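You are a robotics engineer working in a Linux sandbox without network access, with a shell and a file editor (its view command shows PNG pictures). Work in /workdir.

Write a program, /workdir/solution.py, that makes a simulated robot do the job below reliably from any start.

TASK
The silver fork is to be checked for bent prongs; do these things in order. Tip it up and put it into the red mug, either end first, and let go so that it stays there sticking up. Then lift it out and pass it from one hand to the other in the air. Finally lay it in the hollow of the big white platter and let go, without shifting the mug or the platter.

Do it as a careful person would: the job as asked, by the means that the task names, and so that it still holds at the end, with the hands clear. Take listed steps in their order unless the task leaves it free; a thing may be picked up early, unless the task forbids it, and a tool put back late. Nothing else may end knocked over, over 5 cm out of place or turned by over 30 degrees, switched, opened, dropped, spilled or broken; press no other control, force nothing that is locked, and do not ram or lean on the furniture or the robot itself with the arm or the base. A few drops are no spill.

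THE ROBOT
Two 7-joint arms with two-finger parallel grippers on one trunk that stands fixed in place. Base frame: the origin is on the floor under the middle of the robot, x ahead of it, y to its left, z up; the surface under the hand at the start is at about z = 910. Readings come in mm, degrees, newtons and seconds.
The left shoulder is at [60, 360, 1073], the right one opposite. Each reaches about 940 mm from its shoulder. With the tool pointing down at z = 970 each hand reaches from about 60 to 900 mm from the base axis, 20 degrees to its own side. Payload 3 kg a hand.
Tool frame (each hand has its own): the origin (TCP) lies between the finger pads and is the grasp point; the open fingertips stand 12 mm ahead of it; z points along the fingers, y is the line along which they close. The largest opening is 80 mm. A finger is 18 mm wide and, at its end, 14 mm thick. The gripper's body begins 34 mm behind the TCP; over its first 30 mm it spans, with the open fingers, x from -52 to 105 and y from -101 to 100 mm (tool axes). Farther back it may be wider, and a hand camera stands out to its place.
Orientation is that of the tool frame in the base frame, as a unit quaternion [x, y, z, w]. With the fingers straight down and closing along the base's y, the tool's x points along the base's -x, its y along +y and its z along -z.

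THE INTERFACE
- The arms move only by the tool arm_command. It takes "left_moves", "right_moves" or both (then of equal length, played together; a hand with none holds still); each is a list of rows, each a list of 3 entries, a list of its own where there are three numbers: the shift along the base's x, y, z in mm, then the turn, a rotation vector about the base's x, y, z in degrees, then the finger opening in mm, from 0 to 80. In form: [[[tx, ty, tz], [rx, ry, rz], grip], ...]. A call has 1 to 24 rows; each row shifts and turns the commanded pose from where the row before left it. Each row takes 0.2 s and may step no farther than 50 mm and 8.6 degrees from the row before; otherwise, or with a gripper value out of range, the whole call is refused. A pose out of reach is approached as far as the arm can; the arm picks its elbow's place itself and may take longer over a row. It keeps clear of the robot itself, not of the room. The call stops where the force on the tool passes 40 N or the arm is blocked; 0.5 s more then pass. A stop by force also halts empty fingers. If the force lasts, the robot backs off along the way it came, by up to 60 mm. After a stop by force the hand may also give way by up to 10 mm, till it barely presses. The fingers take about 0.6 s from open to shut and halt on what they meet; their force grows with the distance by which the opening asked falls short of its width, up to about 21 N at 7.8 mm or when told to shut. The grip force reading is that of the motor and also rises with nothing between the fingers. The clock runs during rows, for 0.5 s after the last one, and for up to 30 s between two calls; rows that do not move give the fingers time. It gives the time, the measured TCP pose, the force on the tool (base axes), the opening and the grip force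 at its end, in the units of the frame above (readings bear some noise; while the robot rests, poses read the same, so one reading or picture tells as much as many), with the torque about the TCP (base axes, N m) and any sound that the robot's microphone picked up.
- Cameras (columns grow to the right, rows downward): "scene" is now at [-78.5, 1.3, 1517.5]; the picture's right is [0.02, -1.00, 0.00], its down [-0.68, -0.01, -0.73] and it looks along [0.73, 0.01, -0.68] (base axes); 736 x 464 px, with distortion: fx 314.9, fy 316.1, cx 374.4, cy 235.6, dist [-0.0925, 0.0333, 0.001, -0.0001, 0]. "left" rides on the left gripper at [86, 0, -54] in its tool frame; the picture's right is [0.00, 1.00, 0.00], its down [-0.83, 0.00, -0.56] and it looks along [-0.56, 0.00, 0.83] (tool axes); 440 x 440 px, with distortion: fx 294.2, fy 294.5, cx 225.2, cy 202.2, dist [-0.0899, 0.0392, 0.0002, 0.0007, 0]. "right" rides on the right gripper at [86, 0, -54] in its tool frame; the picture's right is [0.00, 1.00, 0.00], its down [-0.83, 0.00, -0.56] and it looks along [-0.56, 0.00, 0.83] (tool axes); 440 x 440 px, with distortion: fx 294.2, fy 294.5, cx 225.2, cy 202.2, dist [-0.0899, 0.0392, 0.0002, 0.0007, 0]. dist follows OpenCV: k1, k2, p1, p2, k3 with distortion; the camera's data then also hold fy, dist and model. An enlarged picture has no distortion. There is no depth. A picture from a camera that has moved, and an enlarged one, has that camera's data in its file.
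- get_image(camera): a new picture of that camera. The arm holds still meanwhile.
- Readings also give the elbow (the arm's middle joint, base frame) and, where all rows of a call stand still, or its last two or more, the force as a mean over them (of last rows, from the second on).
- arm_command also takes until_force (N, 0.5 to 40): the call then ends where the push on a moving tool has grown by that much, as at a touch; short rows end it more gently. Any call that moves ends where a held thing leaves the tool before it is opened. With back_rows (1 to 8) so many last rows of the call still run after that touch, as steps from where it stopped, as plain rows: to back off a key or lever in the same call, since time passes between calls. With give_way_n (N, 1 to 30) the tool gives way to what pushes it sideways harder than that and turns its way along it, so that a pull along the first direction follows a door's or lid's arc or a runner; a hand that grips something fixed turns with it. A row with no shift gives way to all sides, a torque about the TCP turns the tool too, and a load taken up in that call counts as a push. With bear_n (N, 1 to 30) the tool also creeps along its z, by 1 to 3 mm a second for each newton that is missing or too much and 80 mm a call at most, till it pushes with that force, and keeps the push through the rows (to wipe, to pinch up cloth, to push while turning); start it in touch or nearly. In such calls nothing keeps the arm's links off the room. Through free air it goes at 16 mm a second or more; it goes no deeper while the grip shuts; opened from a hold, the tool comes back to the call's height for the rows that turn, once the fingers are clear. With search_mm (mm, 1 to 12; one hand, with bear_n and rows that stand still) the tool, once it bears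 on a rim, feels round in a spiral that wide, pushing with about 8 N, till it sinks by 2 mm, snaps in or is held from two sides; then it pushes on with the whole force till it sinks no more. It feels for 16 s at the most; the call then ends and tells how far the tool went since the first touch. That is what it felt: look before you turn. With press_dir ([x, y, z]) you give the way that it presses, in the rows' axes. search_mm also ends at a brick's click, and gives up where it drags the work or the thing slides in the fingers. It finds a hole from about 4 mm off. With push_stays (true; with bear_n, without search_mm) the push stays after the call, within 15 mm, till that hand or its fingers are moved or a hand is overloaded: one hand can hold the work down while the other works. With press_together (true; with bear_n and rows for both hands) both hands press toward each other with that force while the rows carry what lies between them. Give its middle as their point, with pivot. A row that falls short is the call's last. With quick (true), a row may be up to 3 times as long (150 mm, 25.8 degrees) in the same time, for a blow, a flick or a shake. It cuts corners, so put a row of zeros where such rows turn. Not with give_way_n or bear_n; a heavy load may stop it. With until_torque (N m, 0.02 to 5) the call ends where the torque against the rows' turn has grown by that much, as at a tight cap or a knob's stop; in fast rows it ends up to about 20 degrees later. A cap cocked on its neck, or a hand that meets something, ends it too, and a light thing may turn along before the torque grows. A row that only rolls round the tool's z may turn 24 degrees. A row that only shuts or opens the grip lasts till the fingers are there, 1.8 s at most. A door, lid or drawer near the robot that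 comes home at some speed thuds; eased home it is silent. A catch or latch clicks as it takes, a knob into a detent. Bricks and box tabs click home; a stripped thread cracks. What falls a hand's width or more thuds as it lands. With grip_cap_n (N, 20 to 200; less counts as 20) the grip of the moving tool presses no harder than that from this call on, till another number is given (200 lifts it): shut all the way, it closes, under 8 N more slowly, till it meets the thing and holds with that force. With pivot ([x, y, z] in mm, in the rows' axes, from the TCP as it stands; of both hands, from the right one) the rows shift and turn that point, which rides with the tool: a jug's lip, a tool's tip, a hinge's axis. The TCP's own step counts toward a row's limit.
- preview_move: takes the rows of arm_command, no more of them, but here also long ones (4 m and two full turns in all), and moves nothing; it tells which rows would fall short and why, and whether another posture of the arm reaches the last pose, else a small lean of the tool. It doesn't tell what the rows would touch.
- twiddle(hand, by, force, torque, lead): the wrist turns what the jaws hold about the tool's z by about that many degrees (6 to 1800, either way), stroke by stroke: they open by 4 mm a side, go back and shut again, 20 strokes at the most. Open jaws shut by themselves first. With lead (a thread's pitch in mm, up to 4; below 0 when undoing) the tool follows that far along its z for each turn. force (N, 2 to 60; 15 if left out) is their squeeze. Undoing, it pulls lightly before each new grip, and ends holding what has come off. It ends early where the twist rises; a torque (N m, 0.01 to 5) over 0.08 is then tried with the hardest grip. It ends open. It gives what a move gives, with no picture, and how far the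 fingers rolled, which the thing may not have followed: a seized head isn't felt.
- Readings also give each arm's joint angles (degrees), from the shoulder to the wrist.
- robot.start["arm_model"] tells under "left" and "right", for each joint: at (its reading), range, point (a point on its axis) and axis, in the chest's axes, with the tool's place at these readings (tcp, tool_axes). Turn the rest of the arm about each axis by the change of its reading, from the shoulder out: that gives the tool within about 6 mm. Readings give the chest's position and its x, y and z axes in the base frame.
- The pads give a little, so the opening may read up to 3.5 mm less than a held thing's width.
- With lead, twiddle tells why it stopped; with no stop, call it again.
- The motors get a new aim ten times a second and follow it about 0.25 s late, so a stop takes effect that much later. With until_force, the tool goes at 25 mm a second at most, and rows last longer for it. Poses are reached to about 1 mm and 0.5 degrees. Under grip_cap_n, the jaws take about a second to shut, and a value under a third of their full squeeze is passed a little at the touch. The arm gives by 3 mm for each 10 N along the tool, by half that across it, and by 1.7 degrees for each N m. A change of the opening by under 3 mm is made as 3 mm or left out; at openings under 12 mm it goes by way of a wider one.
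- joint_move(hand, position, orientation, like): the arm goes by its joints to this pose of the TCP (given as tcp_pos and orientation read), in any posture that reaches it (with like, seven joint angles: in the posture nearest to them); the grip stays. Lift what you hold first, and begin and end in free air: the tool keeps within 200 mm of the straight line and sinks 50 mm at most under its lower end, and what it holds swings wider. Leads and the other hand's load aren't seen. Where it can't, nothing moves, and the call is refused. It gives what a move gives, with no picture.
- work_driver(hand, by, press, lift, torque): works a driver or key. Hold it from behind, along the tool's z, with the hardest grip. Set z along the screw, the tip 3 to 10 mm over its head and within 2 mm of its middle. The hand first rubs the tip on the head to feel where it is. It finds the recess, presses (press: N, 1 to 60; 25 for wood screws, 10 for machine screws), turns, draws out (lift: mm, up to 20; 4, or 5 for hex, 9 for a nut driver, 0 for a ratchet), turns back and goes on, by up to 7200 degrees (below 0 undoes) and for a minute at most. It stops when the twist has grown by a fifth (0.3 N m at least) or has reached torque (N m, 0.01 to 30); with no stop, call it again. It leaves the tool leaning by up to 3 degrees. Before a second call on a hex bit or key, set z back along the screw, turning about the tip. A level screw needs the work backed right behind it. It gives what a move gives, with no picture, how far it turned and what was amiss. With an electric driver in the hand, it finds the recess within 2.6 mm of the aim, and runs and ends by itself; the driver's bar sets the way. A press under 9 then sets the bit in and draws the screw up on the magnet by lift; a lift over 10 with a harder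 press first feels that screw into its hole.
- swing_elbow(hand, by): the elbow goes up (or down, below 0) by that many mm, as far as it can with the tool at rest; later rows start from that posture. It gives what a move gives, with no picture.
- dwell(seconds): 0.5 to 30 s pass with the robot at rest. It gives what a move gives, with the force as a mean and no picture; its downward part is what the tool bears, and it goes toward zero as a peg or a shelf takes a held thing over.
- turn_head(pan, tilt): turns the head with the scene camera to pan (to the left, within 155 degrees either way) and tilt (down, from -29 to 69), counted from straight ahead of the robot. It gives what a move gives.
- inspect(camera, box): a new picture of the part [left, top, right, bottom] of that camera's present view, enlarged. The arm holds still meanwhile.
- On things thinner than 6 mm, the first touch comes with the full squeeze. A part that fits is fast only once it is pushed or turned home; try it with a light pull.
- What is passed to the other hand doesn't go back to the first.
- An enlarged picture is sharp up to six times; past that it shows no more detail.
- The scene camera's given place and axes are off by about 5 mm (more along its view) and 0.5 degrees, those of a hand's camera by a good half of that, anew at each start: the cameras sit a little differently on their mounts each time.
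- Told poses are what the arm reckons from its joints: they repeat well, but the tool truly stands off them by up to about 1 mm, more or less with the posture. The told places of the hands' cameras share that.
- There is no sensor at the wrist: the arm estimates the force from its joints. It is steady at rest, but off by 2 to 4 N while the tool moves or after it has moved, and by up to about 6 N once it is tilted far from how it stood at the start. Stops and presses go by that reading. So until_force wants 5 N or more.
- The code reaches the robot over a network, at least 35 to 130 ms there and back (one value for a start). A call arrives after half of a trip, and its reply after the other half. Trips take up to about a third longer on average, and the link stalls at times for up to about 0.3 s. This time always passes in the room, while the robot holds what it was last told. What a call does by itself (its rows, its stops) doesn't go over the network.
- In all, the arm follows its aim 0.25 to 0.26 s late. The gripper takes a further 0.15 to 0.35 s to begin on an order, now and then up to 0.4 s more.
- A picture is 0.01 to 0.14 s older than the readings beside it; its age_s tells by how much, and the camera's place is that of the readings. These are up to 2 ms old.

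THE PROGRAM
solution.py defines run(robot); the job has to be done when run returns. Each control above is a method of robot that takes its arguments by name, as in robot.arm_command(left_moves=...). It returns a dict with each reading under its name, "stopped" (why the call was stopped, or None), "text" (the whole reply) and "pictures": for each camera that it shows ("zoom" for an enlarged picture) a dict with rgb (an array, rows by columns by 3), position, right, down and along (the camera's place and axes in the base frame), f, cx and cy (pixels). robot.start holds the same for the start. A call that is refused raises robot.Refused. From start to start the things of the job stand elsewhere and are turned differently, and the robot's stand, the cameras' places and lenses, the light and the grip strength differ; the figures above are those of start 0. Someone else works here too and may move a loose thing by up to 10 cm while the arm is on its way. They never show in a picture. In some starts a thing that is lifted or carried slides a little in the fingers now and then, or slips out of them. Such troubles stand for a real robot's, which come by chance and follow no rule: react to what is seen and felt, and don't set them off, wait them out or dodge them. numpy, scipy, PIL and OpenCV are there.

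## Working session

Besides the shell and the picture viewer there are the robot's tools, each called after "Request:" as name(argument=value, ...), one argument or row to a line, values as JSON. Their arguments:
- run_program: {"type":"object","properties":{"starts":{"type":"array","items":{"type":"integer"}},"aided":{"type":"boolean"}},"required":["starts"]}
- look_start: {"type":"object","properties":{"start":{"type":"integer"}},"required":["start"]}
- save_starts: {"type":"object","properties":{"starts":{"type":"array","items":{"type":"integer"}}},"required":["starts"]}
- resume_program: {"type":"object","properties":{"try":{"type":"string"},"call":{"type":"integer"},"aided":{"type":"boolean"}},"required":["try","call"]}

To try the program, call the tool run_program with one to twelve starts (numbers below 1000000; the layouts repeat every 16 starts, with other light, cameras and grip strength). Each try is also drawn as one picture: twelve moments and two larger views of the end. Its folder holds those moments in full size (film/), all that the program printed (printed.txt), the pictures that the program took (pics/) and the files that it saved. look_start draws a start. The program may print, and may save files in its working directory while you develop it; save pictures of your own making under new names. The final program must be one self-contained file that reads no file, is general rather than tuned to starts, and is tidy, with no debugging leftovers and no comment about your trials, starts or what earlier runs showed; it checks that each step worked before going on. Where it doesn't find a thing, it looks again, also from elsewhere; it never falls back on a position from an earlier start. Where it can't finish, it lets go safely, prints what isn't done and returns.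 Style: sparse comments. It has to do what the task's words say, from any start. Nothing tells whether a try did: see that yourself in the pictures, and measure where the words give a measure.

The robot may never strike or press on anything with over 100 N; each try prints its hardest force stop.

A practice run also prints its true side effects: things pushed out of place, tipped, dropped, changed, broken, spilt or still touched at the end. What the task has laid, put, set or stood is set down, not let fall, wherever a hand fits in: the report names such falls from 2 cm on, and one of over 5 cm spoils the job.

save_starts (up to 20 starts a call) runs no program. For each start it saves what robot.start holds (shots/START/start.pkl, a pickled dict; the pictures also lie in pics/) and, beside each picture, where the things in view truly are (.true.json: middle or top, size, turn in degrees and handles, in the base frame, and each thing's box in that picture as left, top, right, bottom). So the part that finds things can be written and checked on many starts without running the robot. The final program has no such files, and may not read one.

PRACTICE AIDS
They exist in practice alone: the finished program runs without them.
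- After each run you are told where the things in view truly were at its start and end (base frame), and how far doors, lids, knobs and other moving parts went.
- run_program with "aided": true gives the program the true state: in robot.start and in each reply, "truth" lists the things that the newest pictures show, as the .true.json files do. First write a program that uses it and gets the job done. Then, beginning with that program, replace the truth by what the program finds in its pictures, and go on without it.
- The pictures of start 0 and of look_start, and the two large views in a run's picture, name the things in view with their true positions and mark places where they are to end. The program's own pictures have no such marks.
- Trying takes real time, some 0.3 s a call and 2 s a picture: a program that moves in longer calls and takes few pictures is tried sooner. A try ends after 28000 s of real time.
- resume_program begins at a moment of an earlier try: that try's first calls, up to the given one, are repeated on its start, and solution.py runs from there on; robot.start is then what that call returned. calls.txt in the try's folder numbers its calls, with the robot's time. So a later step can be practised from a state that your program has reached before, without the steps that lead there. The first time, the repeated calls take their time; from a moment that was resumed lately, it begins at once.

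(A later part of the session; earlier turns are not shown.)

```bash
cd /workdir && cat src/b_arm.py
```

```text
# ---------------------------------------------------------------- arms

class Chain:
    """An arm's kinematics, for many postures at once."""

    ELBOW_STRETCHED = 38.0

    def __init__(self, model, chest):
        self.home = np.array(model["at"], float)
        self.low, self.high = np.array(model["range"], float).T
        self.low[3] = self.ELBOW_STRETCHED
        self.points = apply(chest, np.array(model["point"], float))
        self.axes = unit(np.array(model["axis"], float)) @ chest[:3, :3].T
        tool = shift(model["tcp"])
        tool[:3, :3] = np.transpose(model["tool_axes"])
        self.tool = chest @ tool

    def may_reach(self, goals):
        """A quick test: can the wrist, circling the tool's axis, come near enough to the shoulder?"""
        shoulder, elbow, wrist = self.points[[1, 3, 4]]
        reach = norm(elbow - shoulder) + norm(wrist - elbow)
        wrist, shoulder = apply(inv(self.tool), wrist), apply(inv(goals), shoulder)
        aside = norm(shoulder[..., :2], axis=-1) - norm(wrist[:2])
        return np.hypot(aside, shoulder[..., 2] - wrist[2]) < reach - 5

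    def forward(self, postures):
        pose = np.tile(np.eye(4), (len(postures), 1, 1))
        points, axes = [], []
        for point, axis, angle in zip(self.points, self.axes, (postures - self.home).T):
            points.append(apply(pose, point))
            axes.append(pose[:, :3, :3] @ axis)
            joint = np.tile(np.eye(4), (len(postures), 1, 1))
            joint[:, :3, :3] = Rotation.from_rotvec(np.outer(angle, axis), degrees=True).as_matrix()
            joint[:, :3, 3] = point - joint[:, :3, :3] @ point
            pose = pose @ joint
        return pose @ self.tool, np.stack(points, 1), np.stack(axes, 1)

    def strain(self, postures):
        """Cost of nearness to the joint limits and of a twisted arm, and its slope."""
        under, over = np.exp((self.low - postures) / 12), np.exp((postures - self.high) / 12)
        twist = np.array([0, 0, 1, 0, 0.3, 0, 0]) * postures / 150 ** 2
        return (under + over + twist * postures).sum(-1), (over - under) / 12 + 2 * twist

    def solve(self, goals, postures, steps=40):
        """Postures for the goals, and their strain (infinite where a goal isn't reached)."""
        lever = 250.0
        for step in range(steps):
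            tool, points, axes = self.forward(postures)
            offset, rotation = difference(tool, goals)
            error = np.hstack([np.degrees(offset / lever), rotation])
            sweep = np.cross(axes, tool[:, None, :3, 3] - points) / lever
            columns = np.concatenate([sweep, axes], -1)
            ease = (-150 * self.strain(postures)[1]).clip(-5, 5) * (step < steps - 5)
            rest = error - np.einsum("nj,njk->nk", ease, columns)
            damped = columns.swapaxes(1, 2) @ columns + 1e-3 * np.eye(6)
            change = ease + (columns @ np.linalg.solve(damped, rest[..., None]))[..., 0]
            change /= np.maximum(np.abs(change).max(1, keepdims=True) / 20, 1)
            postures = (postures + change).clip(self.low + 5, self.high - 5)
        reached = (norm(offset, axis=1) < 1) & (norm(rotation, axis=1) < 0.5)
        return postures, np.where(reached, self.strain(postures)[0], np.inf)

    def body(self, postures):
        """Spheres that cover the hand, the wrist and the forearm."""
        tool, points, axes = self.forward(postures)
        elbow, wrist = points[:, 3], points[:, 4]
        back = axes[:, 4] * np.sign(((elbow - wrist) * axes[:, 4]).sum(-1, keepdims=True))
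        forearm = np.tile(np.eye(4), (len(postures), 1, 1))
        forearm[:, :3] = np.stack([back, axes[:, 5], np.cross(back, axes[:, 5]), wrist], -1)
        links = np.vstack([balls([0, 60, 120, 180], [-65, 0, 65], [0], 56),
                           balls([240, 300, 360], [0], [0], 70)])
        return np.concatenate([carry(tool, HAND_BALLS), carry(forearm, links)], 1)


class Link:
    """The robot's controls, and its latest readings."""

    def __init__(self, robot):
        self.robot = robot
        self.readings = dict(robot.start)

    def call(self, control, **arguments):
        try:
            reply = getattr(self.robot, control)(**arguments)
        except self.robot.Refused as refusal:
            raise Setback(f"{control} was refused: {refusal}") from refusal
        self.readings.update(reply)
        return reply


class Hand:
    def __init__(self, link, world, name):
        self.link, self.world, self.name = link, world, name
        chest = shift(link.readings["chest position"])
        chest[:3, :3] = np.transpose(link.readings["chest axes"])
        self.chain = Chain(link.readings["arm_model"][name], chest)
        self.shoulder = self.chain.points[1]
        self.side = np.sign(self.shoulder[1])
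        self.opening = float(np.clip(round(self.width), 0, 80))
        self.other = None
        self.held = None  # the fork's pose in the tool frame
        self.way_out = []  # poses that lead from the work at hand back to free air

    @property
    def pose(self):
        pose = shift(self.link.readings[f"{self.name}_tcp_pos"])
        pose[:3, :3] = Rotation.from_quat(self.link.readings[f"{self.name}_orientation"]).as_matrix()
        return pose

    @property
    def posture(self):
        return np.array(self.link.readings[f"{self.name}_joint angles"], float)

    @property
    def width(self):
        return self.link.readings[f"{self.name}_width"]

    def body(self):
        return np.vstack([self.chain.body(self.posture[None])[0],
                          carry(self.pose, finger_balls(self.width))])

    def weigh(self, paths, clear=6.0):
        """For each path of tool poses, its cost and the best posture to begin it in."""
        paths = np.asarray(paths)
        costs, firsts = np.full(len(paths), np.inf), np.zeros((len(paths), 7))
        poses = np.concatenate([paths, (paths[:, 1:] + paths[:, :-1]) / 2], 1)
        hand = carry(poses, HAND_BALLS)
        fingers = self.world.thing_gap(carry(poses, finger_balls(OPEN))).min(1)
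        things = np.minimum(self.world.thing_gap(hand).min(1), fingers + 5)
        usable = np.flatnonzero((np.minimum(self.world.gap(hand).min(1), things) > clear)
                                & self.chain.may_reach(paths).all(1))
        if not len(usable):
            return costs, firsts
        rolls = np.linspace(self.chain.low[6] + 45, self.chain.high[6] - 45, 3)
        for seed in [self.posture] + [[15, 15, 0, 105, 0, 60, roll] for roll in rolls]:
            first, strain = self.chain.solve(paths[usable, 0], np.tile(seed, (len(usable), 1)))
            postures = first
            for goals in paths[usable].swapaxes(0, 1):
                postures, further = self.chain.solve(goals, postures, steps=10)
                links = self.chain.body(postures)[:, len(HAND_BALLS):]
                strain = np.where(self.world.gap(links) > 10, np.maximum(strain, further), np.inf)
            apart = gap_between(links, self.other.body()).clip(0)
            cost = (strain + np.abs(first - self.posture).max(1) / 1500
                    + 2 * np.exp(-things[usable] / 10) + 4 * np.exp(-apart / 35))
            better = cost < costs[usable]
            costs[usable[better]], firsts[usable[better]] = cost[better], first[better]
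        return costs, firsts

    def check(self, reply, goal=None):
        if self.held is not None and self.width < EMPTY_WIDTH:
            self.held = None
            raise Mishap(f"the fork slipped out of the {self.name} hand")
        if goal is not None:
            offset, rotation = difference(self.pose, goal)
            if norm(offset) > 5 or norm(rotation) > 3:
                raise Setback(f"the {self.name} hand fell short: {reply['stopped']}")

    def rows(self, goals, step):
        rows = []
        for start, goal in zip([self.pose, *goals], goals):
            offset, rotation = difference(start, goal)
            count = int(max(norm(offset) / step, norm(rotation) / 6)) + 1
            rows += [[(offset / count).tolist(), (rotation / count).tolist(), self.opening]] * count
        return rows

    def play(self, rows, **options):
        for first in range(0, len(rows), 24):
            moves = {f"{self.name}_moves": rows[first:first + 24]}
            reply = self.link.call("arm_command", **moves, **options)
            self.check(reply)
            if reply["stopped"]:
                break
        return reply

    def pause(self, count):
        return [[[0, 0, 0], [0, 0, 0], self.opening]] * count

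    def glide(self, *goals, step=20.0):
        """Straight moves through the goals."""
        self.check(self.play(self.rows(goals, step) + self.pause(1)), goals[-1])

    def withdraw(self):
        if self.way_out:
            goals, self.way_out = self.way_out, self.way_out[-1:]
            stopped = self.play(self.rows(goals, 12) + self.pause(1))["stopped"]
            self.way_out = []
            if stopped:
                raise Setback(f"the {self.name} hand was stopped: {stopped}")

    def touch_down(self, depth):
        rows = self.rows([shift(-Z * depth) @ self.pose], 1.5)
        return self.play(rows, until_force=6)["stopped"] is not None

    def grip(self, opening):
        self.opening = opening
        self.play(self.pause(4))

    def head_for(self, paths, dislikes, purpose):
        """Goes through free air to the beginning of the best path, and tells which that is."""
        costs, firsts = self.weigh(paths)
        costs = costs + dislikes
        for index in np.argsort(costs)[:min(8, np.isfinite(costs).sum())]:
            route = self.clearest_route(paths[index][0], firsts[index])
            if route:
                print('   go', self.name, purpose, round(costs[index], 2), firsts[index].round().astype(int).tolist())  #DBG
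                self.travel(route, paths[index][0])
                return index
        raise NoPlan(f"the {self.name} hand has no way to {purpose}")

    def routes(self, goal, posture):
        def raised(pose, seed, rise, leans):
            inward = unit((self.shoulder - pose[:3, 3]) * (X + Y))
            goals = shift((Z + np.outer(leans, inward)) * rise) @ pose
            postures, strain = self.chain.solve(goals, np.tile(seed, (len(leans), 1)), steps=20)
            return list(postures[np.isfinite(strain)][:1]) if rise else []

        for leans in ((0, 0.5), (1, 2)):
            for leave, arrive in sorted(product((0, 60, 130, 200), repeat=2), key=sum):
                yield [self.posture, *raised(self.pose, self.posture, leave, leans),
                       *raised(goal, posture, arrive, leans), posture]

    def clearest_route(self, goal, posture):
        """Postures that lead over whatever stands in the way, or None."""
        load, others = finger_balls(self.opening), self.other.body()
        if self.held is not None:
            load = np.vstack([load, carry(self.held, FORK_BALLS)])
        elif self.other.held is not None:
            others = np.vstack([others, carry(self.other.pose @ self.other.held, FORK_BALLS)])
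        elif self.world.fork is not None:
            others = np.vstack([others, carry(self.world.fork, FORK_BALLS)])
        best, best_spare = None, -30
        for route in self.routes(goal, posture):
            postures = np.vstack([np.linspace(a, b, 16) for a, b in zip(route, route[1:])])
            tools = self.chain.forward(postures)[0]
            body = np.concatenate([self.chain.body(postures), carry(tools, load)], 1)
            gaps = np.minimum(self.world.gap(body), gap_between(body, others))
            gone = np.cumsum([0, *norm(np.diff(body[..., :3], axis=0), axis=-1).max(1)])
            wanted = np.minimum(gaps[0] + gone / 3, gaps[-1] + (gone[-1] - gone) / 3)
            spare = (gaps + 4 - np.minimum(wanted, 48)).min()
            if spare >= 0:
                return route
            if spare > best_spare and gaps.min() > min(14, gaps[0] - 3, gaps[-1] - 3):
                best, best_spare = route, spare
        return best

    def travel(self, route, goal):
        stops = np.vstack([np.linspace(a, b, int(np.abs(b - a).max() / 75) + 2)[1:]
                           for a, b in zip(route, route[1:])])
        for stop, pose in zip(stops, [*self.chain.forward(stops)[0][:-1], goal]):
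            reply = self.link.call(
                "joint_move", hand=self.name, position=pose[:3, 3].tolist(), like=stop.tolist(),
                orientation=Rotation.from_matrix(pose[:3, :3]).as_quat().tolist())
            self.check(reply, pose)

    def go(self, goal):
        offset, rotation = difference(self.pose, goal)
        if norm(offset) > 3 or norm(rotation) > 2:
            self.head_for([[goal]], 0, "get out of the way")


# ---------------------------------------------------------------- ways to hold and set the fork

def grasp(s, slant, flip, depth):
    """Tool pose in the fork's frame, closing across the handle at s.

    At slant 0 the fingers point at the prongs, at 90 onto the face. The spine passes
    depth ahead of the TCP, and flip (0 or 180) picks the camera's side.
    """
    outward = Z * np.sign(np.sin(np.radians(slant)))
    return shift(spine(s) + outward * depth) @ turn(Y * (90 + slant)) @ turn(Z * flip)


def grasps(places, slants, depth):
    """Those of the grasps that keep the hand's body off the fork, by their parameters."""
    every = {option: grasp(*option, depth) for option in product(places, slants, (0, 180))}
    return {option: tool for option, tool in every.items()
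            if gap_between(carry(tool, HAND_BALLS), FORK_BALLS) > 4}


def grasp_gaps(tool, others):
    """How far a hand on the fork stays from a second one that comes in to each of other grasps."""
    body = np.vstack([HAND_BALLS, finger_balls(10), finger_balls(OPEN)])
    return np.min([gap_between(carry(others @ shift(-Z * back), body), carry(tool, body))
                   for back in (0, 30)], 0)


def centred(held):
    """The fork as the closing pads leave it: midway between them, and along them."""
    pinch = apply(held, spine(inv(held)[0, 3]))
    skew = np.degrees(np.cross(held[:3, 0], unit(held[:3, 0] * (X + Z))))
    return shift(pinch * (X + Z)) @ turn(skew) @ shift(-pinch) @ held


def fingertip_drop(tool):
    """How far the lowest corner of the fingers lies under the TCP."""
    return 12 * abs(tool[2, 2]) + 9 * abs(tool[2, 0])


def lying_grasp(world, fork, s, slant, flip):
    point = apply(fork, spine(s))
    tool = turn(Z * heading(fork[:, 0])) @ turn(Y * (90 + slant)) @ turn(Z * flip)
    lowest = max(point[2] - 10, world.surface(point))
    tool[:3, 3] = [point[0], point[1], lowest + fingertip_drop(tool)]
    return tool


def laying_path(hand, place, held):
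    """Tool poses over and at a place for the fork, with the side that it is held from on top."""
    face = FACE_DOWN if held[2, 2] > 0 else np.eye(4)
    tool = place @ face @ inv(held)
    inward = unit((hand.shoulder - tool[:3, 3]) * (X + Y))
    return [shift(Z * 75 + inward * 25) @ tool, shift(Z * 20) @ tool, tool]


def leaning_fork(mug, bearing, roll, foot):
    """The fork with its prongs on the mug's floor, foot off the axis, and its neck at the rim."""
    leans = np.arange(0.0, 50.0)
    poses = np.array([shift([-foot, 0, MUG_FLOOR + 4]) @ turn(Y * (90 + lean)) @ turn(X * roll)
                      @ shift(-spine(97.5)) for lean in leans])
    lines = apply(poses, spine(STATIONS[::-1]))
    at_rim = np.array([np.interp(MUG_HEIGHT, line[:, 2], line[:, 0]) for line in lines])
    resting = poses[np.abs(at_rim - MUG_INNER + 5).argmin()]
    return upright(*mug[:2, 3], bearing) @ resting


def way_out_of_mug(mug, fork, *heights):
    """Shifts that bring a standing fork's lower end to the mug's axis, at heights over the rim."""
    down = -np.sign(fork[2, 0])
    end = apply(fork, spine([97.5 * down, 58 * down]))
    middle = (mug[:3, 3] - end.mean(0)) * (X + Y) + Z * (COUNTER + MUG_HEIGHT - end[0, 2])
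    return shift(middle + np.outer(heights, Z))


def backed_off(tool, fork, distance):
    """The tool drawn off the fork's handle, back along its fingers and away from the prongs."""
    return shift(-distance * unit(tool[:3, 2] + 0.6 * fork[:3, 0])) @ tool


def watch_pose(eye, target):
    """The tool pose that puts its camera at eye, looking at target."""
    sight = unit(np.subtract(target, eye))
    dip = np.degrees(np.arcsin(-sight[2]))
    return (shift(eye) @ turn(Z * heading(sight)) @ turn(Y * (90 + dip + 34))
            @ shift([-86, 0, 54]))
```

```bash
cd /workdir && cat src/e_job.py; cat src/z_debug.py; cat build.sh summ.sh
```

```text
# ---------------------------------------------------------------- the job

PICK_GRASPS = grasps((-68, -55, -42, -22), (55, 65, 75, 90, 105, 120), 0)
LIFT_GRASPS = grasps((-72, -62, -48, -34), (-110, -90, -65, -42, -20, 0, 20, 42, 60, 80, 100), 1)
TAKE_GRASPS = grasps((-72, -56, -40, -24, -8), (52, 62, 76, 90, 104, 116, 128), 3)

# The left hand's camera, what it looks at (both mirrored for the right), and the head's pan and tilt.
WATCH_POSTS = [([430, 370, 330], [760, -40, 0], (0, 36)),
               ([560, 400, 400], [800, 120, 0], (-12, 40)),
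               ([400, 250, 420], [660, 220, 0], (12, 44))]


class Job:
    def __init__(self, robot):
        self.link, self.world = Link(robot), World()
        self.hands = [Hand(self.link, self.world, name) for name in ("left", "right")]
        self.hands[0].other, self.hands[1].other = self.hands[::-1]
        self.eyes = Eyes(self.link, self.world, self.hands)
        self.surveyed = self.stood = self.passed = self.laid = False
        self.choice, self.failures, self.known_costs = None, Counter(), {}

    @property
    def holder(self):
        return next((hand for hand in self.hands if hand.held is not None), None)

    @cached_property
    def giver(self):
        return max(self.hands, key=lambda hand: norm(hand.shoulder - self.world.platter[:3, 3]))

    @property
    def taker(self):
        return self.giver.other

    # ---- looking

    def park(self, hand, post=WATCH_POSTS[0]):
        eye, target = np.array(post[:2]) * [1, hand.side, 1] + Z * COUNTER
        hand.go(watch_pose(eye, target))

    def survey(self):
        for glance, post in enumerate(WATCH_POSTS):
            for hand in sorted(self.hands, key=lambda hand: hand.held is not None):
                with suppress(NoPlan):
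                    self.park(hand, post)
            self.eyes.turn_head(*post[2])
            if not self.eyes.find_mug():
                missing = "mug"
            elif not self.eyes.find_platter():
                missing = "platter"
            elif not (self.eyes.find_held_fork(self.holder) if self.holder
                      else self.eyes.find_fork(Eyes.SURE + 0.06 - 0.03 * glance)):
                missing = "fork"
            else:
                self.eyes.find_room()
                self.surveyed = True
                return
        raise Setback(f"the {missing} is nowhere to be seen")

    def see_fork(self):
        if not (self.eyes.find_held_fork(self.holder) if self.holder else self.eyes.find_fork()):
            raise Setback("the fork is out of sight")

    def see_mug(self):
        if not self.eyes.find_mug():
            raise Setback("the mug is out of sight")

    def see_platter(self):
        if not self.eyes.find_platter():
            raise Setback("the platter is out of sight")

    # ---- parts of steps

    def approach(self, hand, path, options, looks, purpose):
        """Takes the best option's path as far as its second pose, looking again at both."""
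        dislikes = [dislike + self.failures[purpose, option] for option, dislike in options.items()]
        paths = [path(*option) for option in options]
        index = hand.head_for(paths, dislikes, purpose)
        option, planned = list(options)[index], paths[index]
        print('PLAN', hand.name, purpose, np.round(option).tolist())  #DBG
        self.choice, hand.way_out, poses = (purpose, option), planned[:1], planned
        for near in (False, True):
            if near:
                hand.glide(poses[1])
            for look in looks:
                look()
            poses = path(*option)
            offset, rotation = difference(planned[2], poses[2])
            gaps = [self.world.gap(carry(np.array(way), HAND_BALLS)).min() for way in (planned, poses)]
            if norm(offset) > 20 or norm(rotation) > 20 or gaps[1] < min(gaps[0] - 5, 8):
                hand.withdraw()
                return None
        return poses

    def close_on_fork(self, hand, fork):
        hand.grip(SHUT)
        if not EMPTY_WIDTH < hand.width < 16:
            hand.grip(OPEN)
            raise Setback(f"the {hand.name} hand missed the fork")
        hand.held = centred(inv(hand.pose) @ fork)
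        self.world.fork = None

    def let_go(self, hand):
        self.world.fork, hand.held = hand.pose @ hand.held, None
        hand.grip(OPEN)

    def lay(self, hand, place, options, looks, purpose):
        poses = self.approach(hand, lambda *option: laying_path(hand, place(*option), hand.held),
                              options, looks, purpose)
        if poses:
            hand.glide(shift(Z * 12) @ poses[2])
            hand.touch_down(20)
            if hand.pose[2, 3] > poses[2][2, 3] + 11:
                raise Setback("something is in the way under the fork")
            self.let_go(hand)
            hand.way_out = poses[1::-1]
            hand.withdraw()
        return bool(poses)

    # ---- looking ahead

    def in_platter(self, along, yaw):
        return self.world.platter @ shift([along, 0, PLATTER_FLOOR]) @ turn(Z * yaw)

    def platter_options(self):
        return {(along, yaw + half): (along / 25) ** 2 + (yaw / 55) ** 2 for along, yaw, half
                in product((0, -14, 14, -30, 30), (0, -20, 20, -42, 42, 90), (0, 180))}

    def take_costs(self):
        """For each grasp of the taking hand, the cost of laying the fork in the platter from it."""
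        key = tuple(self.world.platter[:2, 3] // 25)
        if key not in self.known_costs:
            lays = self.platter_options()
            paths = [laying_path(self.taker, self.in_platter(*lay), inv(tool))[::2]
                     for lay in lays for tool in TAKE_GRASPS.values()]
            costs = self.taker.weigh(paths)[0].reshape(len(lays), -1).T + list(lays.values())
            self.known_costs[key] = (costs.min(1).clip(0, 6)
                                     + [((s + 36) / 45) ** 2 for s, _, _ in TAKE_GRASPS])
        return self.known_costs[key]

    def pass_costs(self, tool):
        """The same, given the grasp of the giving hand."""
        gaps = grasp_gaps(tool, np.array(list(TAKE_GRASPS.values())))
        return np.where(gaps > 9, self.take_costs() + 3 * np.exp(-gaps / 10), np.inf)

    def giving_options(self, choices):
        return {option: min(self.pass_costs(tool).min(), 8) + ((option[0] + 52) / 32) ** 2
                for option, tool in choices.items()}

    def lift_path(self, fork, *option):
        tool = fork @ LIFT_GRASPS[option]
        return [tool @ shift(-Z * 85), tool @ shift(-Z * 42), tool,
                *way_out_of_mug(self.world.mug, fork, -35, 58) @ tool]

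    def standing_options(self):
        leans = list(product(range(0, 360, 15), (0, 180)))
        lifts = dict(sorted(self.giving_options(LIFT_GRASPS).items(), key=lambda item: item[1])[:30])
        forks = [leaning_fork(self.world.mug, *lean, 30) for lean in leans]
        costs = self.giver.weigh([self.lift_path(fork, *lift) for fork in forks for lift in lifts])[0]
        costs = (costs.reshape(len(leans), -1) + list(lifts.values())).min(1).clip(0, 10)
        return {(bearing, roll, foot): cost + (24 - foot) / 20 + 1.5 * (roll == 0)
                for (bearing, roll), cost in zip(leans, costs) for foot in (24, 12, 0)}

    def hold_out(self):
        """Brings the fork over open counter, turned so that the other hand can take it."""
        give, side, spots = inv(self.giver.held), self.taker.side, self.world.spots
        spot_costs = (norm(spots[:, :2] - [600, -20 * side], axis=1) / 400
                      + 2 * np.exp(-norm(spots - self.world.mug[:3, 3], axis=1) / 80))
        pass_costs = self.pass_costs(give)
        forks, takes, costs = [], [], []
        for index in np.argsort(pass_costs)[:4]:
            take = list(TAKE_GRASPS.values())[index]
            toward = unit(give[:3, 2] - take[:3, 2])
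            level = turn(Y * np.degrees(np.arctan2(toward[2], toward[0])))
            for spot, yaw, dip, roll in product(np.argsort(spot_costs)[:13:4], (70, 90, 110),
                                                (-20, 0, 20), (-30, 0, 30, 150, 180, 210)):
                fork = shift(spots[spot]) @ turn(Z * yaw * side) @ turn(Y * dip) @ turn(X * roll) @ level
                forks.append(shift(Z * (110 + 90 * abs(fork[2, 0]))) @ fork)
                takes.append(take)
                costs.append(pass_costs[index] + spot_costs[spot] + 0.2 * abs(fork[2, 1]))
        forks, takes = np.array(forks), np.array(takes)
        costs = self.taker.weigh(np.stack([forks @ takes @ shift(-Z * 80), forks @ takes], 1))[0] + costs
        self.giver.head_for((forks @ give)[:, None], costs, "hold the fork out")

    # ---- steps

    def pick_up(self, hand):
        def path(*option):
            tool = lying_grasp(self.world, self.world.fork, *option)
            return [shift(Z * height) @ tool for height in (100, 30, 0)]

        options = {option: abs(option[0] + 42) / 40 + (option[1] - 55) / 35 for option in PICK_GRASPS}
        if self.stood and hand is self.giver:
            options = self.giving_options(PICK_GRASPS)
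        hand.grip(OPEN)
        poses = self.approach(hand, path, options, [self.eyes.find_mug, self.see_fork], "pick up the fork")
        if poses:
            hand.glide(shift(Z * 5) @ poses[2], step=10)
            if hand.touch_down(9):
                hand.glide(shift(Z * 1.5) @ hand.pose)
            self.close_on_fork(hand, self.world.fork)
            hand.way_out = poses[:1]
            hand.withdraw()
            self.see_fork()

    def stand_in_mug(self, hand):
        def path(*option):
            fork = leaning_fork(self.world.mug, *option)
            tool = fork @ inv(hand.held)
            return [*way_out_of_mug(self.world.mug, fork, 50, 14, -35) @ tool, tool,
                    backed_off(tool, fork, 75)]

        looks = [self.see_mug, self.see_fork]
        poses = self.approach(hand, path, self.standing_options(), looks, "stand the fork in the mug")
        if poses:
            above, mouth, inside, down, away = poses
            hand.glide(mouth, inside, step=10)
            hand.way_out = [inside, above]
            hand.glide(down, step=8)
            self.see_mug()
            if not self.world.in_mug(hand.pose @ hand.held):
                raise Mishap("the mug is no longer around the fork")
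            self.let_go(hand)
            hand.way_out = [away]
            hand.withdraw()
            self.link.call("dwell", seconds=3)
            if not self.eyes.find_fork():
                self.survey()
            if not self.world.in_mug(self.world.fork):
                raise Setback("the fork did not stay in the mug")
            self.stood = True

    def lift_out(self, hand):
        options = {option: abs(option[0] + 48) / 40 for option in LIFT_GRASPS if abs(option[1]) >= 60}
        if hand is self.giver:
            options = self.giving_options(LIFT_GRASPS)
        hand.grip(OPEN)
        poses = self.approach(hand, lambda *option: self.lift_path(self.world.fork, *option),
                              options, [self.eyes.find_mug, self.see_fork], "lift the fork out")
        if poses:
            hand.glide(*poses[1:3], step=10)
            self.close_on_fork(hand, self.world.fork)
            hand.way_out = poses[3:]
            hand.withdraw()
            self.see_fork()

    def hand_over(self, giver):
        def path(*option):
            tool = giver.pose @ giver.held @ TAKE_GRASPS[option]
            return [tool @ shift(-Z * back) for back in (80, 35, 0)]

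        taker = giver.other
        self.hold_out()
        self.see_fork()
        taker.grip(OPEN)
        options = dict(zip(TAKE_GRASPS, self.pass_costs(inv(giver.held))))
        poses = self.approach(taker, path, options, [self.see_fork], "take the fork")
        if not poses:
            return self.park(taker)
        taker.glide(*poses[1:], step=10)
        fork = giver.pose @ giver.held
        self.close_on_fork(taker, fork)
        giver.held, giver.way_out = None, [backed_off(giver.pose, fork, 100)]
        giver.grip(OPEN)
        giver.withdraw()
        taker.play(taker.pause(3))
        taker.way_out, self.passed = [], True
        self.see_fork()
        self.park(giver)

    def lay_in_platter(self, hand):
        looks = [self.see_platter, self.see_fork]
        if self.lay(hand, self.in_platter, self.platter_options(), looks, "lay the fork in the platter"):
            self.park(hand)
            if not (self.eyes.find_platter() and self.eyes.find_fork()):
                self.survey()
            if not self.world.in_hollow(self.world.fork):
                raise Setback("the fork does not lie in the platter's hollow")
            self.laid = True

    def lay_aside(self, hand):
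        """Lays the fork on open counter, from where it can be taken by a better grasp."""
        picker = self.taker if self.passed else self.giver
        places = [(x, y, yaw) for x, y, _ in self.world.spots for yaw in range(0, 360, 45)
                  if norm([x - 650, y - 100 * picker.side]) < 250]
        if not places:
            raise NoPlan("there is no open counter")
        forks = upright(*np.transpose(places))
        spheres = carry(forks, FORK_BALLS)
        gaps = np.where(self.world.platter_radius(spheres[..., :3]).min(1) > 1,
                        self.world.thing_gap(spheres), 0)
        costs = picker.weigh([[lying_grasp(self.world, fork, -42, 55, 180)] for fork in forks])[0]
        costs = np.where(gaps > 20, costs.clip(0, 5) + np.exp(-gaps / 50), np.inf)
        self.lay(hand, upright, dict(zip(places, costs)), [self.see_fork], "lay the fork aside")

    def step(self):
        if not self.surveyed:
            return self.survey()
        hand = self.holder
        if hand is None:
            take = self.lift_out if self.world.in_mug(self.world.fork) else self.pick_up
            if self.passed:
                return take(self.taker)
            with suppress(NoPlan):
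                return take(self.giver)
            return take(self.taker)
        self.park(hand.other)
        with suppress(NoPlan):
            if self.passed:
                return self.lay_in_platter(hand)
            if not self.stood:
                return self.stand_in_mug(hand)
            if hand is self.giver:
                return self.hand_over(hand)
        self.put_down(hand)

    def put_down(self, hand):
        with suppress(NoPlan):
            return self.lay_aside(hand)
        self.stand_in_mug(hand)

    def recover(self, setback):
        print(f"Trying again: {setback}.")
        if not isinstance(setback, Mishap):
            self.failures[self.choice] += 1
        self.surveyed = False
        for hand in self.hands:
            with suppress(Setback):
                hand.withdraw()

    def give_up(self):
        with suppress(Setback):
            if self.holder:
                self.put_down(self.holder)
        for hand in self.hands:
            with suppress(Setback):
                if hand.held is not None:
                    hand.way_out = [hand.pose]
                    hand.touch_down(hand.pose[2, 3] - COUNTER)
                    self.let_go(hand)
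                    hand.withdraw()
                self.park(hand)
        steps = {"standing the fork in the mug": self.stood, "passing it to the other hand": self.passed,
                 "laying it in the platter": self.laid}
        print("Not done:", ", ".join(step for step, done in steps.items() if not done))


def run(robot):
    job = Job(robot)
    for _ in range(45):
        try:
            job.step()
        except Setback as setback:
            job.recover(setback)
        if job.laid:
            return
        if sum(job.failures.values()) > 7:
            break
    job.give_up()


# ================================================================ development harness
import pickle as _pickle, time as _time, traceback as _tb
from scipy.optimize import least_squares as _lsq
np.set_printoptions(suppress=True, linewidth=200)
TRUTH, LOG, TAG = {}, [], {}
def tag(name, **k):
    n = TAG.get('n', 0) + 1
    TAG.clear(); TAG.update(name=name, n=n, **k)
def true_fork(f):
    c = np.array(f['centre']); h = np.array(f['handles'][0])
    pts = lattice([-97.5, 97.5], [-12.3, 12.3], [-11, 11])
    def res(e):
        R = Rotation.from_euler('ZYX', e, degrees=True).as_matrix(); z = pts @ R[2] + c[2]
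        return np.r_[(R @ [-27.4, 0, -3.6] + c - h), (np.degrees(np.arccos(np.clip(R[2, 2], -1, 1))) - f['tilt']) * 1.5,
                     (e[0] - f['yaw']) * 1.5, z.min() - f['foot_top_z'][0], z.max() - f['foot_top_z'][1], np.sin(np.radians(e[2])) * 3]
    p = np.degrees(np.arcsin(np.clip((h - c)[2] / 27.6, -1, 1)))
    best = min((_lsq(res, [f['yaw'], p, r]) for r in (1, 179, 70, -70, 120, -120)), key=lambda s: s.cost)
    M = shift(c); M[:3, :3] = Rotation.from_euler('ZYX', best.x, degrees=True).as_matrix()
    return M @ shift(-Z * 11)
def true_poses(T):
    m, p, b = T.get('mug'), T.get('serving platter'), T.get('dish soap')
    return (m and upright(*m['centre'][:2], m['yaw']) @ shift(-X * 18.7), p and upright(*p['centre'][:2], p['yaw']),
            b and upright(*b['centre'][:2], 0), T.get('fork') and true_fork(T['fork']))
def _err(pose):
    if pose is None or not TRUTH: return ''
    m, p, b, f = true_poses(TRUTH); t = dict(mug=m, platter=p, fork=f).get(TAG.get('name'))
    if t is None: return ''
    d = inv(t) @ pose; r = difference(np.eye(4), d)[1]
    if TAG['name'] == 'platter': r[2] = (r[2] + 90) % 180 - 90
    return 'err ' + str(np.r_[d[:3, 3], r].round().astype(int).tolist())
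def note_fit(eyes, fit, least):
    if fit.pose is None: return
    p = TAG.get('prior')
    print('   fit', TAG.get('n'), TAG.get('name'), TAG.get('holder', ''), 'OK' if fit.score > least else 'REJECT', round(fit.score, 2), fit.pose[:3, 3].round(), round(heading(fit.pose[:, 0])),
          _err(fit.pose), '' if p is None else f'moved {fork_moved(p, fit.pose):.0f}')
    FITS.append(dict(tag=dict(TAG), pose=fit.pose, errors=fit.errors, score=fit.score, upto=len(LOG), mug=eyes.world.mug, platter=eyes.world.platter, cam=(eyes.cameras.errors, eyes.cameras.certainty)))
def note_fits(fits):
    print('   rough', [(f.pose[:3, 3].round().astype(int).tolist(), int(f.score * 100)) for f in fits if f.pose is not None])
FITS = []
class _Spy:
    def __init__(s, r):
        s.r, s.start, s.Refused, s.n, s.state = r, r.start, r.Refused, 0, {}
        s.note(r.start, 'start')
    def note(s, r, name):
        s.state.update({k: v for k, v in r.items() if k not in ('pictures', 'text', 'truth')})
        fresh = []
        for t in r.get('truth') or []:
            if 'top' in t and t['name'] == 'mug':
                a = np.radians(t['yaw']); t = dict(t, centre=np.round(np.add(t['top'], [18.7 * np.cos(a), 18.7 * np.sin(a), 40]), 1).tolist())
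            if 'centre' in t and t['name'] not in fresh:
                o = TRUTH.get(t['name']); fresh.append(t['name'])
                if o and t['name'] != 'fork' and norm(np.subtract(o['centre'], t['centre'])) > 1.5:
                    print('   !! MOVED', t['name'], o['centre'], t['centre'], o.get('yaw'), t.get('yaw'), 'call', s.n, name)
                TRUTH[t['name']] = t
        for k, p in (r.get('pictures') or {}).items():
            q = dict(p); q['rgb'] = cv2.imencode('.png', p['rgb'])[1]
            LOG.append(dict(call=s.n, cam=s.cam if k == 'zoom' else k, zoom=k == 'zoom', pic=q, tag=dict(TAG), state=dict(s.state), truth=dict(TRUTH), fresh=fresh))
    def __getattr__(s, name):
        def f(**k):
            s.n += 1; s.cam = k.get('camera')
            try: r = getattr(s.r, name)(**k)
            except s.Refused as e: print('  ', s.n, name, 'REFUSED', e); raise
            s.note(r, name)
            if name in ('arm_command', 'joint_move'):
                h = k.get('hand') or ('left' if 'left_moves' in k else 'right'); t = TRUTH.get('fork', {})
                extra = [l for l in r['text'].split('\n') if 'sound' in l or 'heard' in l]
                print('  ', s.n, name[:5], h, 't', r['time'], r[h + '_tcp_pos'], np.round(r[h + '_joint angles']).astype(int).tolist(), 'F', r[h + '_ft_force'], 'w', r[h + '_width'],
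                      '| fork', t.get('centre'), t.get('yaw'), t.get('tilt'), (r['stopped'] or '')[:110], *extra)
            return r
        return f
_run = run
import builtins as _b
_out = None
def print(*a):
    _b.print(*a, file=_out, flush=True)
    if _out and str(a[0]).startswith(('Trying', 'Not done', 'Traceback')): _b.print(str(a[0])[-200:])
def run(robot):
    global _out
    t = _time.process_time(); _out = open('log.txt', 'w')
    try: _run(_Spy(robot))
    except Exception: print(_tb.format_exc())
    finally:
        _pickle.dump(LOG, open('log.pkl', 'wb')); _pickle.dump(FITS, open('fits.pkl', 'wb')); print('cpu', round(_time.process_time() - t), 'pics', len(LOG)); _out.close()
#!/bin/bash
cd /workdir/src
case $1 in
 aided) cat a_base.py b_arm.py c_view.py d_aided.py e_job.py z_debug.py $2;;
 debug) cat a_base.py b_arm.py c_view.py d_eyes.py e_job.py z_debug.py $2;;
 final) cat a_base.py b_arm.py c_view.py d_eyes.py e_job.py | grep -v '#DBG';;
esac > ../solution.py
python3 -m py_compile ../solution.py
#!/bin/bash
for d in "$@"; do echo "== $d"; grep -vE '^ +([0-9]+ (joint|arm_c))|^ *$' $d/log.txt | sed -E 's/\[[-0-9. ]{24,}\]//' | cut -c1-170 | uniq; grep -E '^ +[0-9]+ (joint|arm_c).*(stopped|sound|heard)' $d/log.txt | grep -v 'changed by as much' | sed 's/\[[-0-9, ]*\] F/F/' | cut -c1-260; done
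```

```bash
cd /workdir && cat src/c_view.py
```

```text
# ---------------------------------------------------------------- pictures

def wire(points, radius=0.0, breadth=0.0):
    """Outline samples along a curve: point, tangent, signed radius and signed breadth along y."""
    points = np.asarray(points, float)
    curve = np.hstack([points, unit(np.gradient(points, axis=0))])
    sides = (-1, 1) if np.any(radius) else (1,)
    return np.vstack([vectors(*curve.T, side * radius, side * breadth) for side in sides])


def fork_wires():
    body, tines = np.linspace(-90, 46, 35), np.linspace(55, 94, 6)
    lanes = np.array([-10.1, -3.4, 3.4, 10.1])
    return np.vstack([
        wire(spine(body), 1.3, half_width(body) - 1.3),
        wire(circle(5.2, 3.3, np.linspace(125, 235, 8)) - X * 92.3),
        wire(spine(51) + np.outer([-7.5, -6, -0.7, 0.7, 6, 7.5], Y)),
        wire(spine(97.5) + np.outer(lanes, Y)),
        *(wire(spine(tines) + Y * lane, 1.2) for lane in lanes)])


def mug_wires():
    around = np.arange(0, 360, 10)
    return np.vstack([
        wire(np.outer(np.linspace(10, 88, 14), Z), MUG_RADIUS),
        wire(circle(MUG_RADIUS - 1.5, MUG_HEIGHT, around)), wire(circle(MUG_RADIUS - 1, 2, around))])


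def finger_wires():
    lines = np.array([[[9, 41, 10.3], [9, 49, 10.3]], [[9, 50, 8], [9, 50, -3]],
                      [[9, 33.2, -3], [9, 33.2, -12]], [[9, 35, -14], [9, 39, -14]]])
    return np.vstack([wire(np.linspace(*line * [1, side, 1], 10))
                      for line in lines for side in (-1, 1)])


FORK_WIRES, MUG_WIRES, FINGER_WIRES = fork_wires(), mug_wires(), finger_wires()
HANDLE_SKETCH = wire(spine(np.linspace(-90, 10, 9)))
FORK_SKETCH = np.vstack([HANDLE_SKETCH] + [
    wire(spine(STATIONS[17::2]) + np.outer(half_width(STATIONS[17::2]) - 1, Y * side))
    for side in (-1, 1)] + [wire(spine([62, 76, 90]))])
PLATTER_WIRES = wire(circle(PLATTER_AXES, PLATTER_HEIGHT - 1, np.arange(0, 360, 4)))


def outline(wires, poses, eye):
    """Points, tangents and normals of a thing's outline as seen from eye, in the base frame."""
    rotation = poses[..., :3, :3]
    local_eye = (eye - poses[..., None, :3, 3]) @ rotation
    normals = unit(np.cross(wires[:, 3:6], wires[:, :3] - local_eye))
    points = wires[:, :3] + normals * (wires[:, 6:7] + wires[:, 7:8] * np.abs(normals[..., 1:2]))
    back = rotation.swapaxes(-1, -2)
    return apply(poses, points), wires[:, 3:6] @ back, normals @ back


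def blurred(image, sigma):
    if np.iscomplexobj(image):
        return blurred(image.real.copy(), sigma) + 1j * blurred(image.imag.copy(), sigma)
    return cv2.GaussianBlur(image, (0, 0), sigma)


class View:
    """A camera's place and lens, its picture, and what stands in its way."""

    def __init__(self, picture, camera):
        self.rgb, self.camera = picture["rgb"].astype(np.float32), camera
        self.told = shift(picture["position"])
        self.told[:3, :3] = np.column_stack([picture[axis] for axis in ("right", "down", "along")])
        self.pose = self.told
        self.focal = np.array([picture["f"], picture.get("fy", picture["f"])])
        self.centre = np.array([picture["cx"], picture["cy"]])
        self.distortion = picture.get("dist")
        self.size = np.array(self.rgb.shape[1::-1])
        self.blockers, self.mug = np.zeros((0, 4)), None

    @property
    def eye(self):
        return self.pose[:3, 3]

    @cached_property
    def edges(self):
        """Per pixel, the doubled direction of an edge as a complex number of size up to 1."""
        image = blurred(np.log(self.rgb + 25), 0.8)
        slope = (cv2.Scharr(image, -1, 1, 0) + 1j * cv2.Scharr(image, -1, 0, 1)) / 32
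        doubled = -(slope ** 2).mean(-1)
        strength = np.sqrt(np.abs(doubled))
        crest = (strength - 0.8 * blurred(strength, 2.5)).clip(0)
        weight = crest ** 2 / (crest ** 2 + (0.002 + np.median(strength) / 2) ** 2)
        return doubled / (np.abs(doubled) + 1e-12) * weight

    def soft_edges(self, blur, near):
        """The edges spread over blur mm at the distance of the point near."""
        sigma = max(blur * self.focal[0] / norm(near - self.eye), 1.0)
        field = blurred(self.edges, sigma) * sigma * 1.2
        return field / np.maximum(np.abs(field), 1)

    def tinted(self, channel, share):
        others = np.delete(self.rgb, channel, -1).max(-1)
        excess = (self.rgb[..., channel] - others) / (self.rgb[..., channel] + 25)
        return blurred((excess > share).astype(np.float32), 1.0)

    def project(self, points):
        local = (points - self.eye) @ self.pose[:3, :3]
        flat = local[..., :2] / np.maximum(local[..., 2:], 1e-3)
        if self.distortion is not None:
            k1, k2, p1, p2, k3 = self.distortion
            x, y = np.moveaxis(flat.clip(-3, 3), -1, 0)
            r = x * x + y * y
            scale = 1 + r * (k1 + r * (k2 + r * k3))
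            flat = np.stack([x * scale + 2 * p1 * x * y + p2 * (r + 2 * x * x),
                             y * scale + 2 * p2 * x * y + p1 * (r + 2 * y * y)], -1)
        return flat * self.focal + self.centre

    def frames(self, pixels):
        return ((pixels > 1) & (pixels < self.size - 2)).all(-1)

    def sample(self, image, pixels):
        columns, rows = np.moveaxis(pixels.clip(0, self.size - 1).round().astype(int), -1, 0)
        return (image[rows, columns].T * self.frames(pixels).T).T

    def support(self, edges, points, tangents):
        """How well the edges at the points run along the tangents, from -1 to 1."""
        pixels = self.project(points)
        direction = unit(self.project(points + tangents) - pixels) @ [1, -1j]
        return (self.sample(edges, pixels) * direction ** 2).real

    def score(self, edges, wires, poses):
        tangents = wires[:, 3:6] @ poses[:, :3, :3].swapaxes(1, 2)
        return self.support(edges, apply(poses, wires[:, :3]), tangents).mean(1)

    def lines(self, edges, points, count):
        """Some of the points that lie on an edge, and the edge's heading there."""
        field = self.sample(edges, self.project(points))
        chosen = np.flatnonzero(np.abs(field) > 0.5)
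        chosen = np.random.default_rng(0).permutation(chosen[self.sees(points[chosen])])[:count]
        points, along = points[chosen], np.sqrt(field[chosen])
        stretch = np.stack([self.project(points + axis) - self.project(points) for axis in (X, Y)], -1)
        flat = np.linalg.solve(stretch, vectors(along.real, along.imag)[..., None])
        return points, heading(flat[..., 0].T)

    def sees(self, points):
        rays, centres = points - self.eye, self.blockers[:, :3] - self.eye
        along = unit(rays) @ centres.T
        hidden = (((centres ** 2).sum(1) - along ** 2 < self.blockers[:, 3] ** 2)
                  & (along > self.blockers[:, 3]) & (along < norm(rays, axis=-1, keepdims=True)))
        return self.frames(self.project(points)) & ~hidden.any(-1) & ~self.behind_mug(points)

    def sees_across(self, points, tangents):
        return self.sees(points) & (np.abs((unit(points - self.eye) * tangents).sum(-1)) < 0.95)

    def behind_mug(self, points):
        if self.mug is None:
            return np.zeros(points.shape[:-1], bool)
        start, ray = points - self.mug[:3, 3], self.eye - points
        to_rim = ((MUG_HEIGHT - start[..., 2:]) / np.maximum(ray[..., 2:], 1e-6)).clip(0, 1)
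        start, ray = start[..., :2], ray[..., :2]
        nearest = (-(start * ray).sum(-1, keepdims=True) / (ray ** 2).sum(-1, keepdims=True))
        least, first, last = (norm(start + ray * t, axis=-1) for t in (nearest.clip(0, to_rim), 0, to_rim))
        return (to_rim[..., 0] > 0) & (least < MUG_RADIUS - 2) & (np.maximum(first, last) > MUG_INNER)
```

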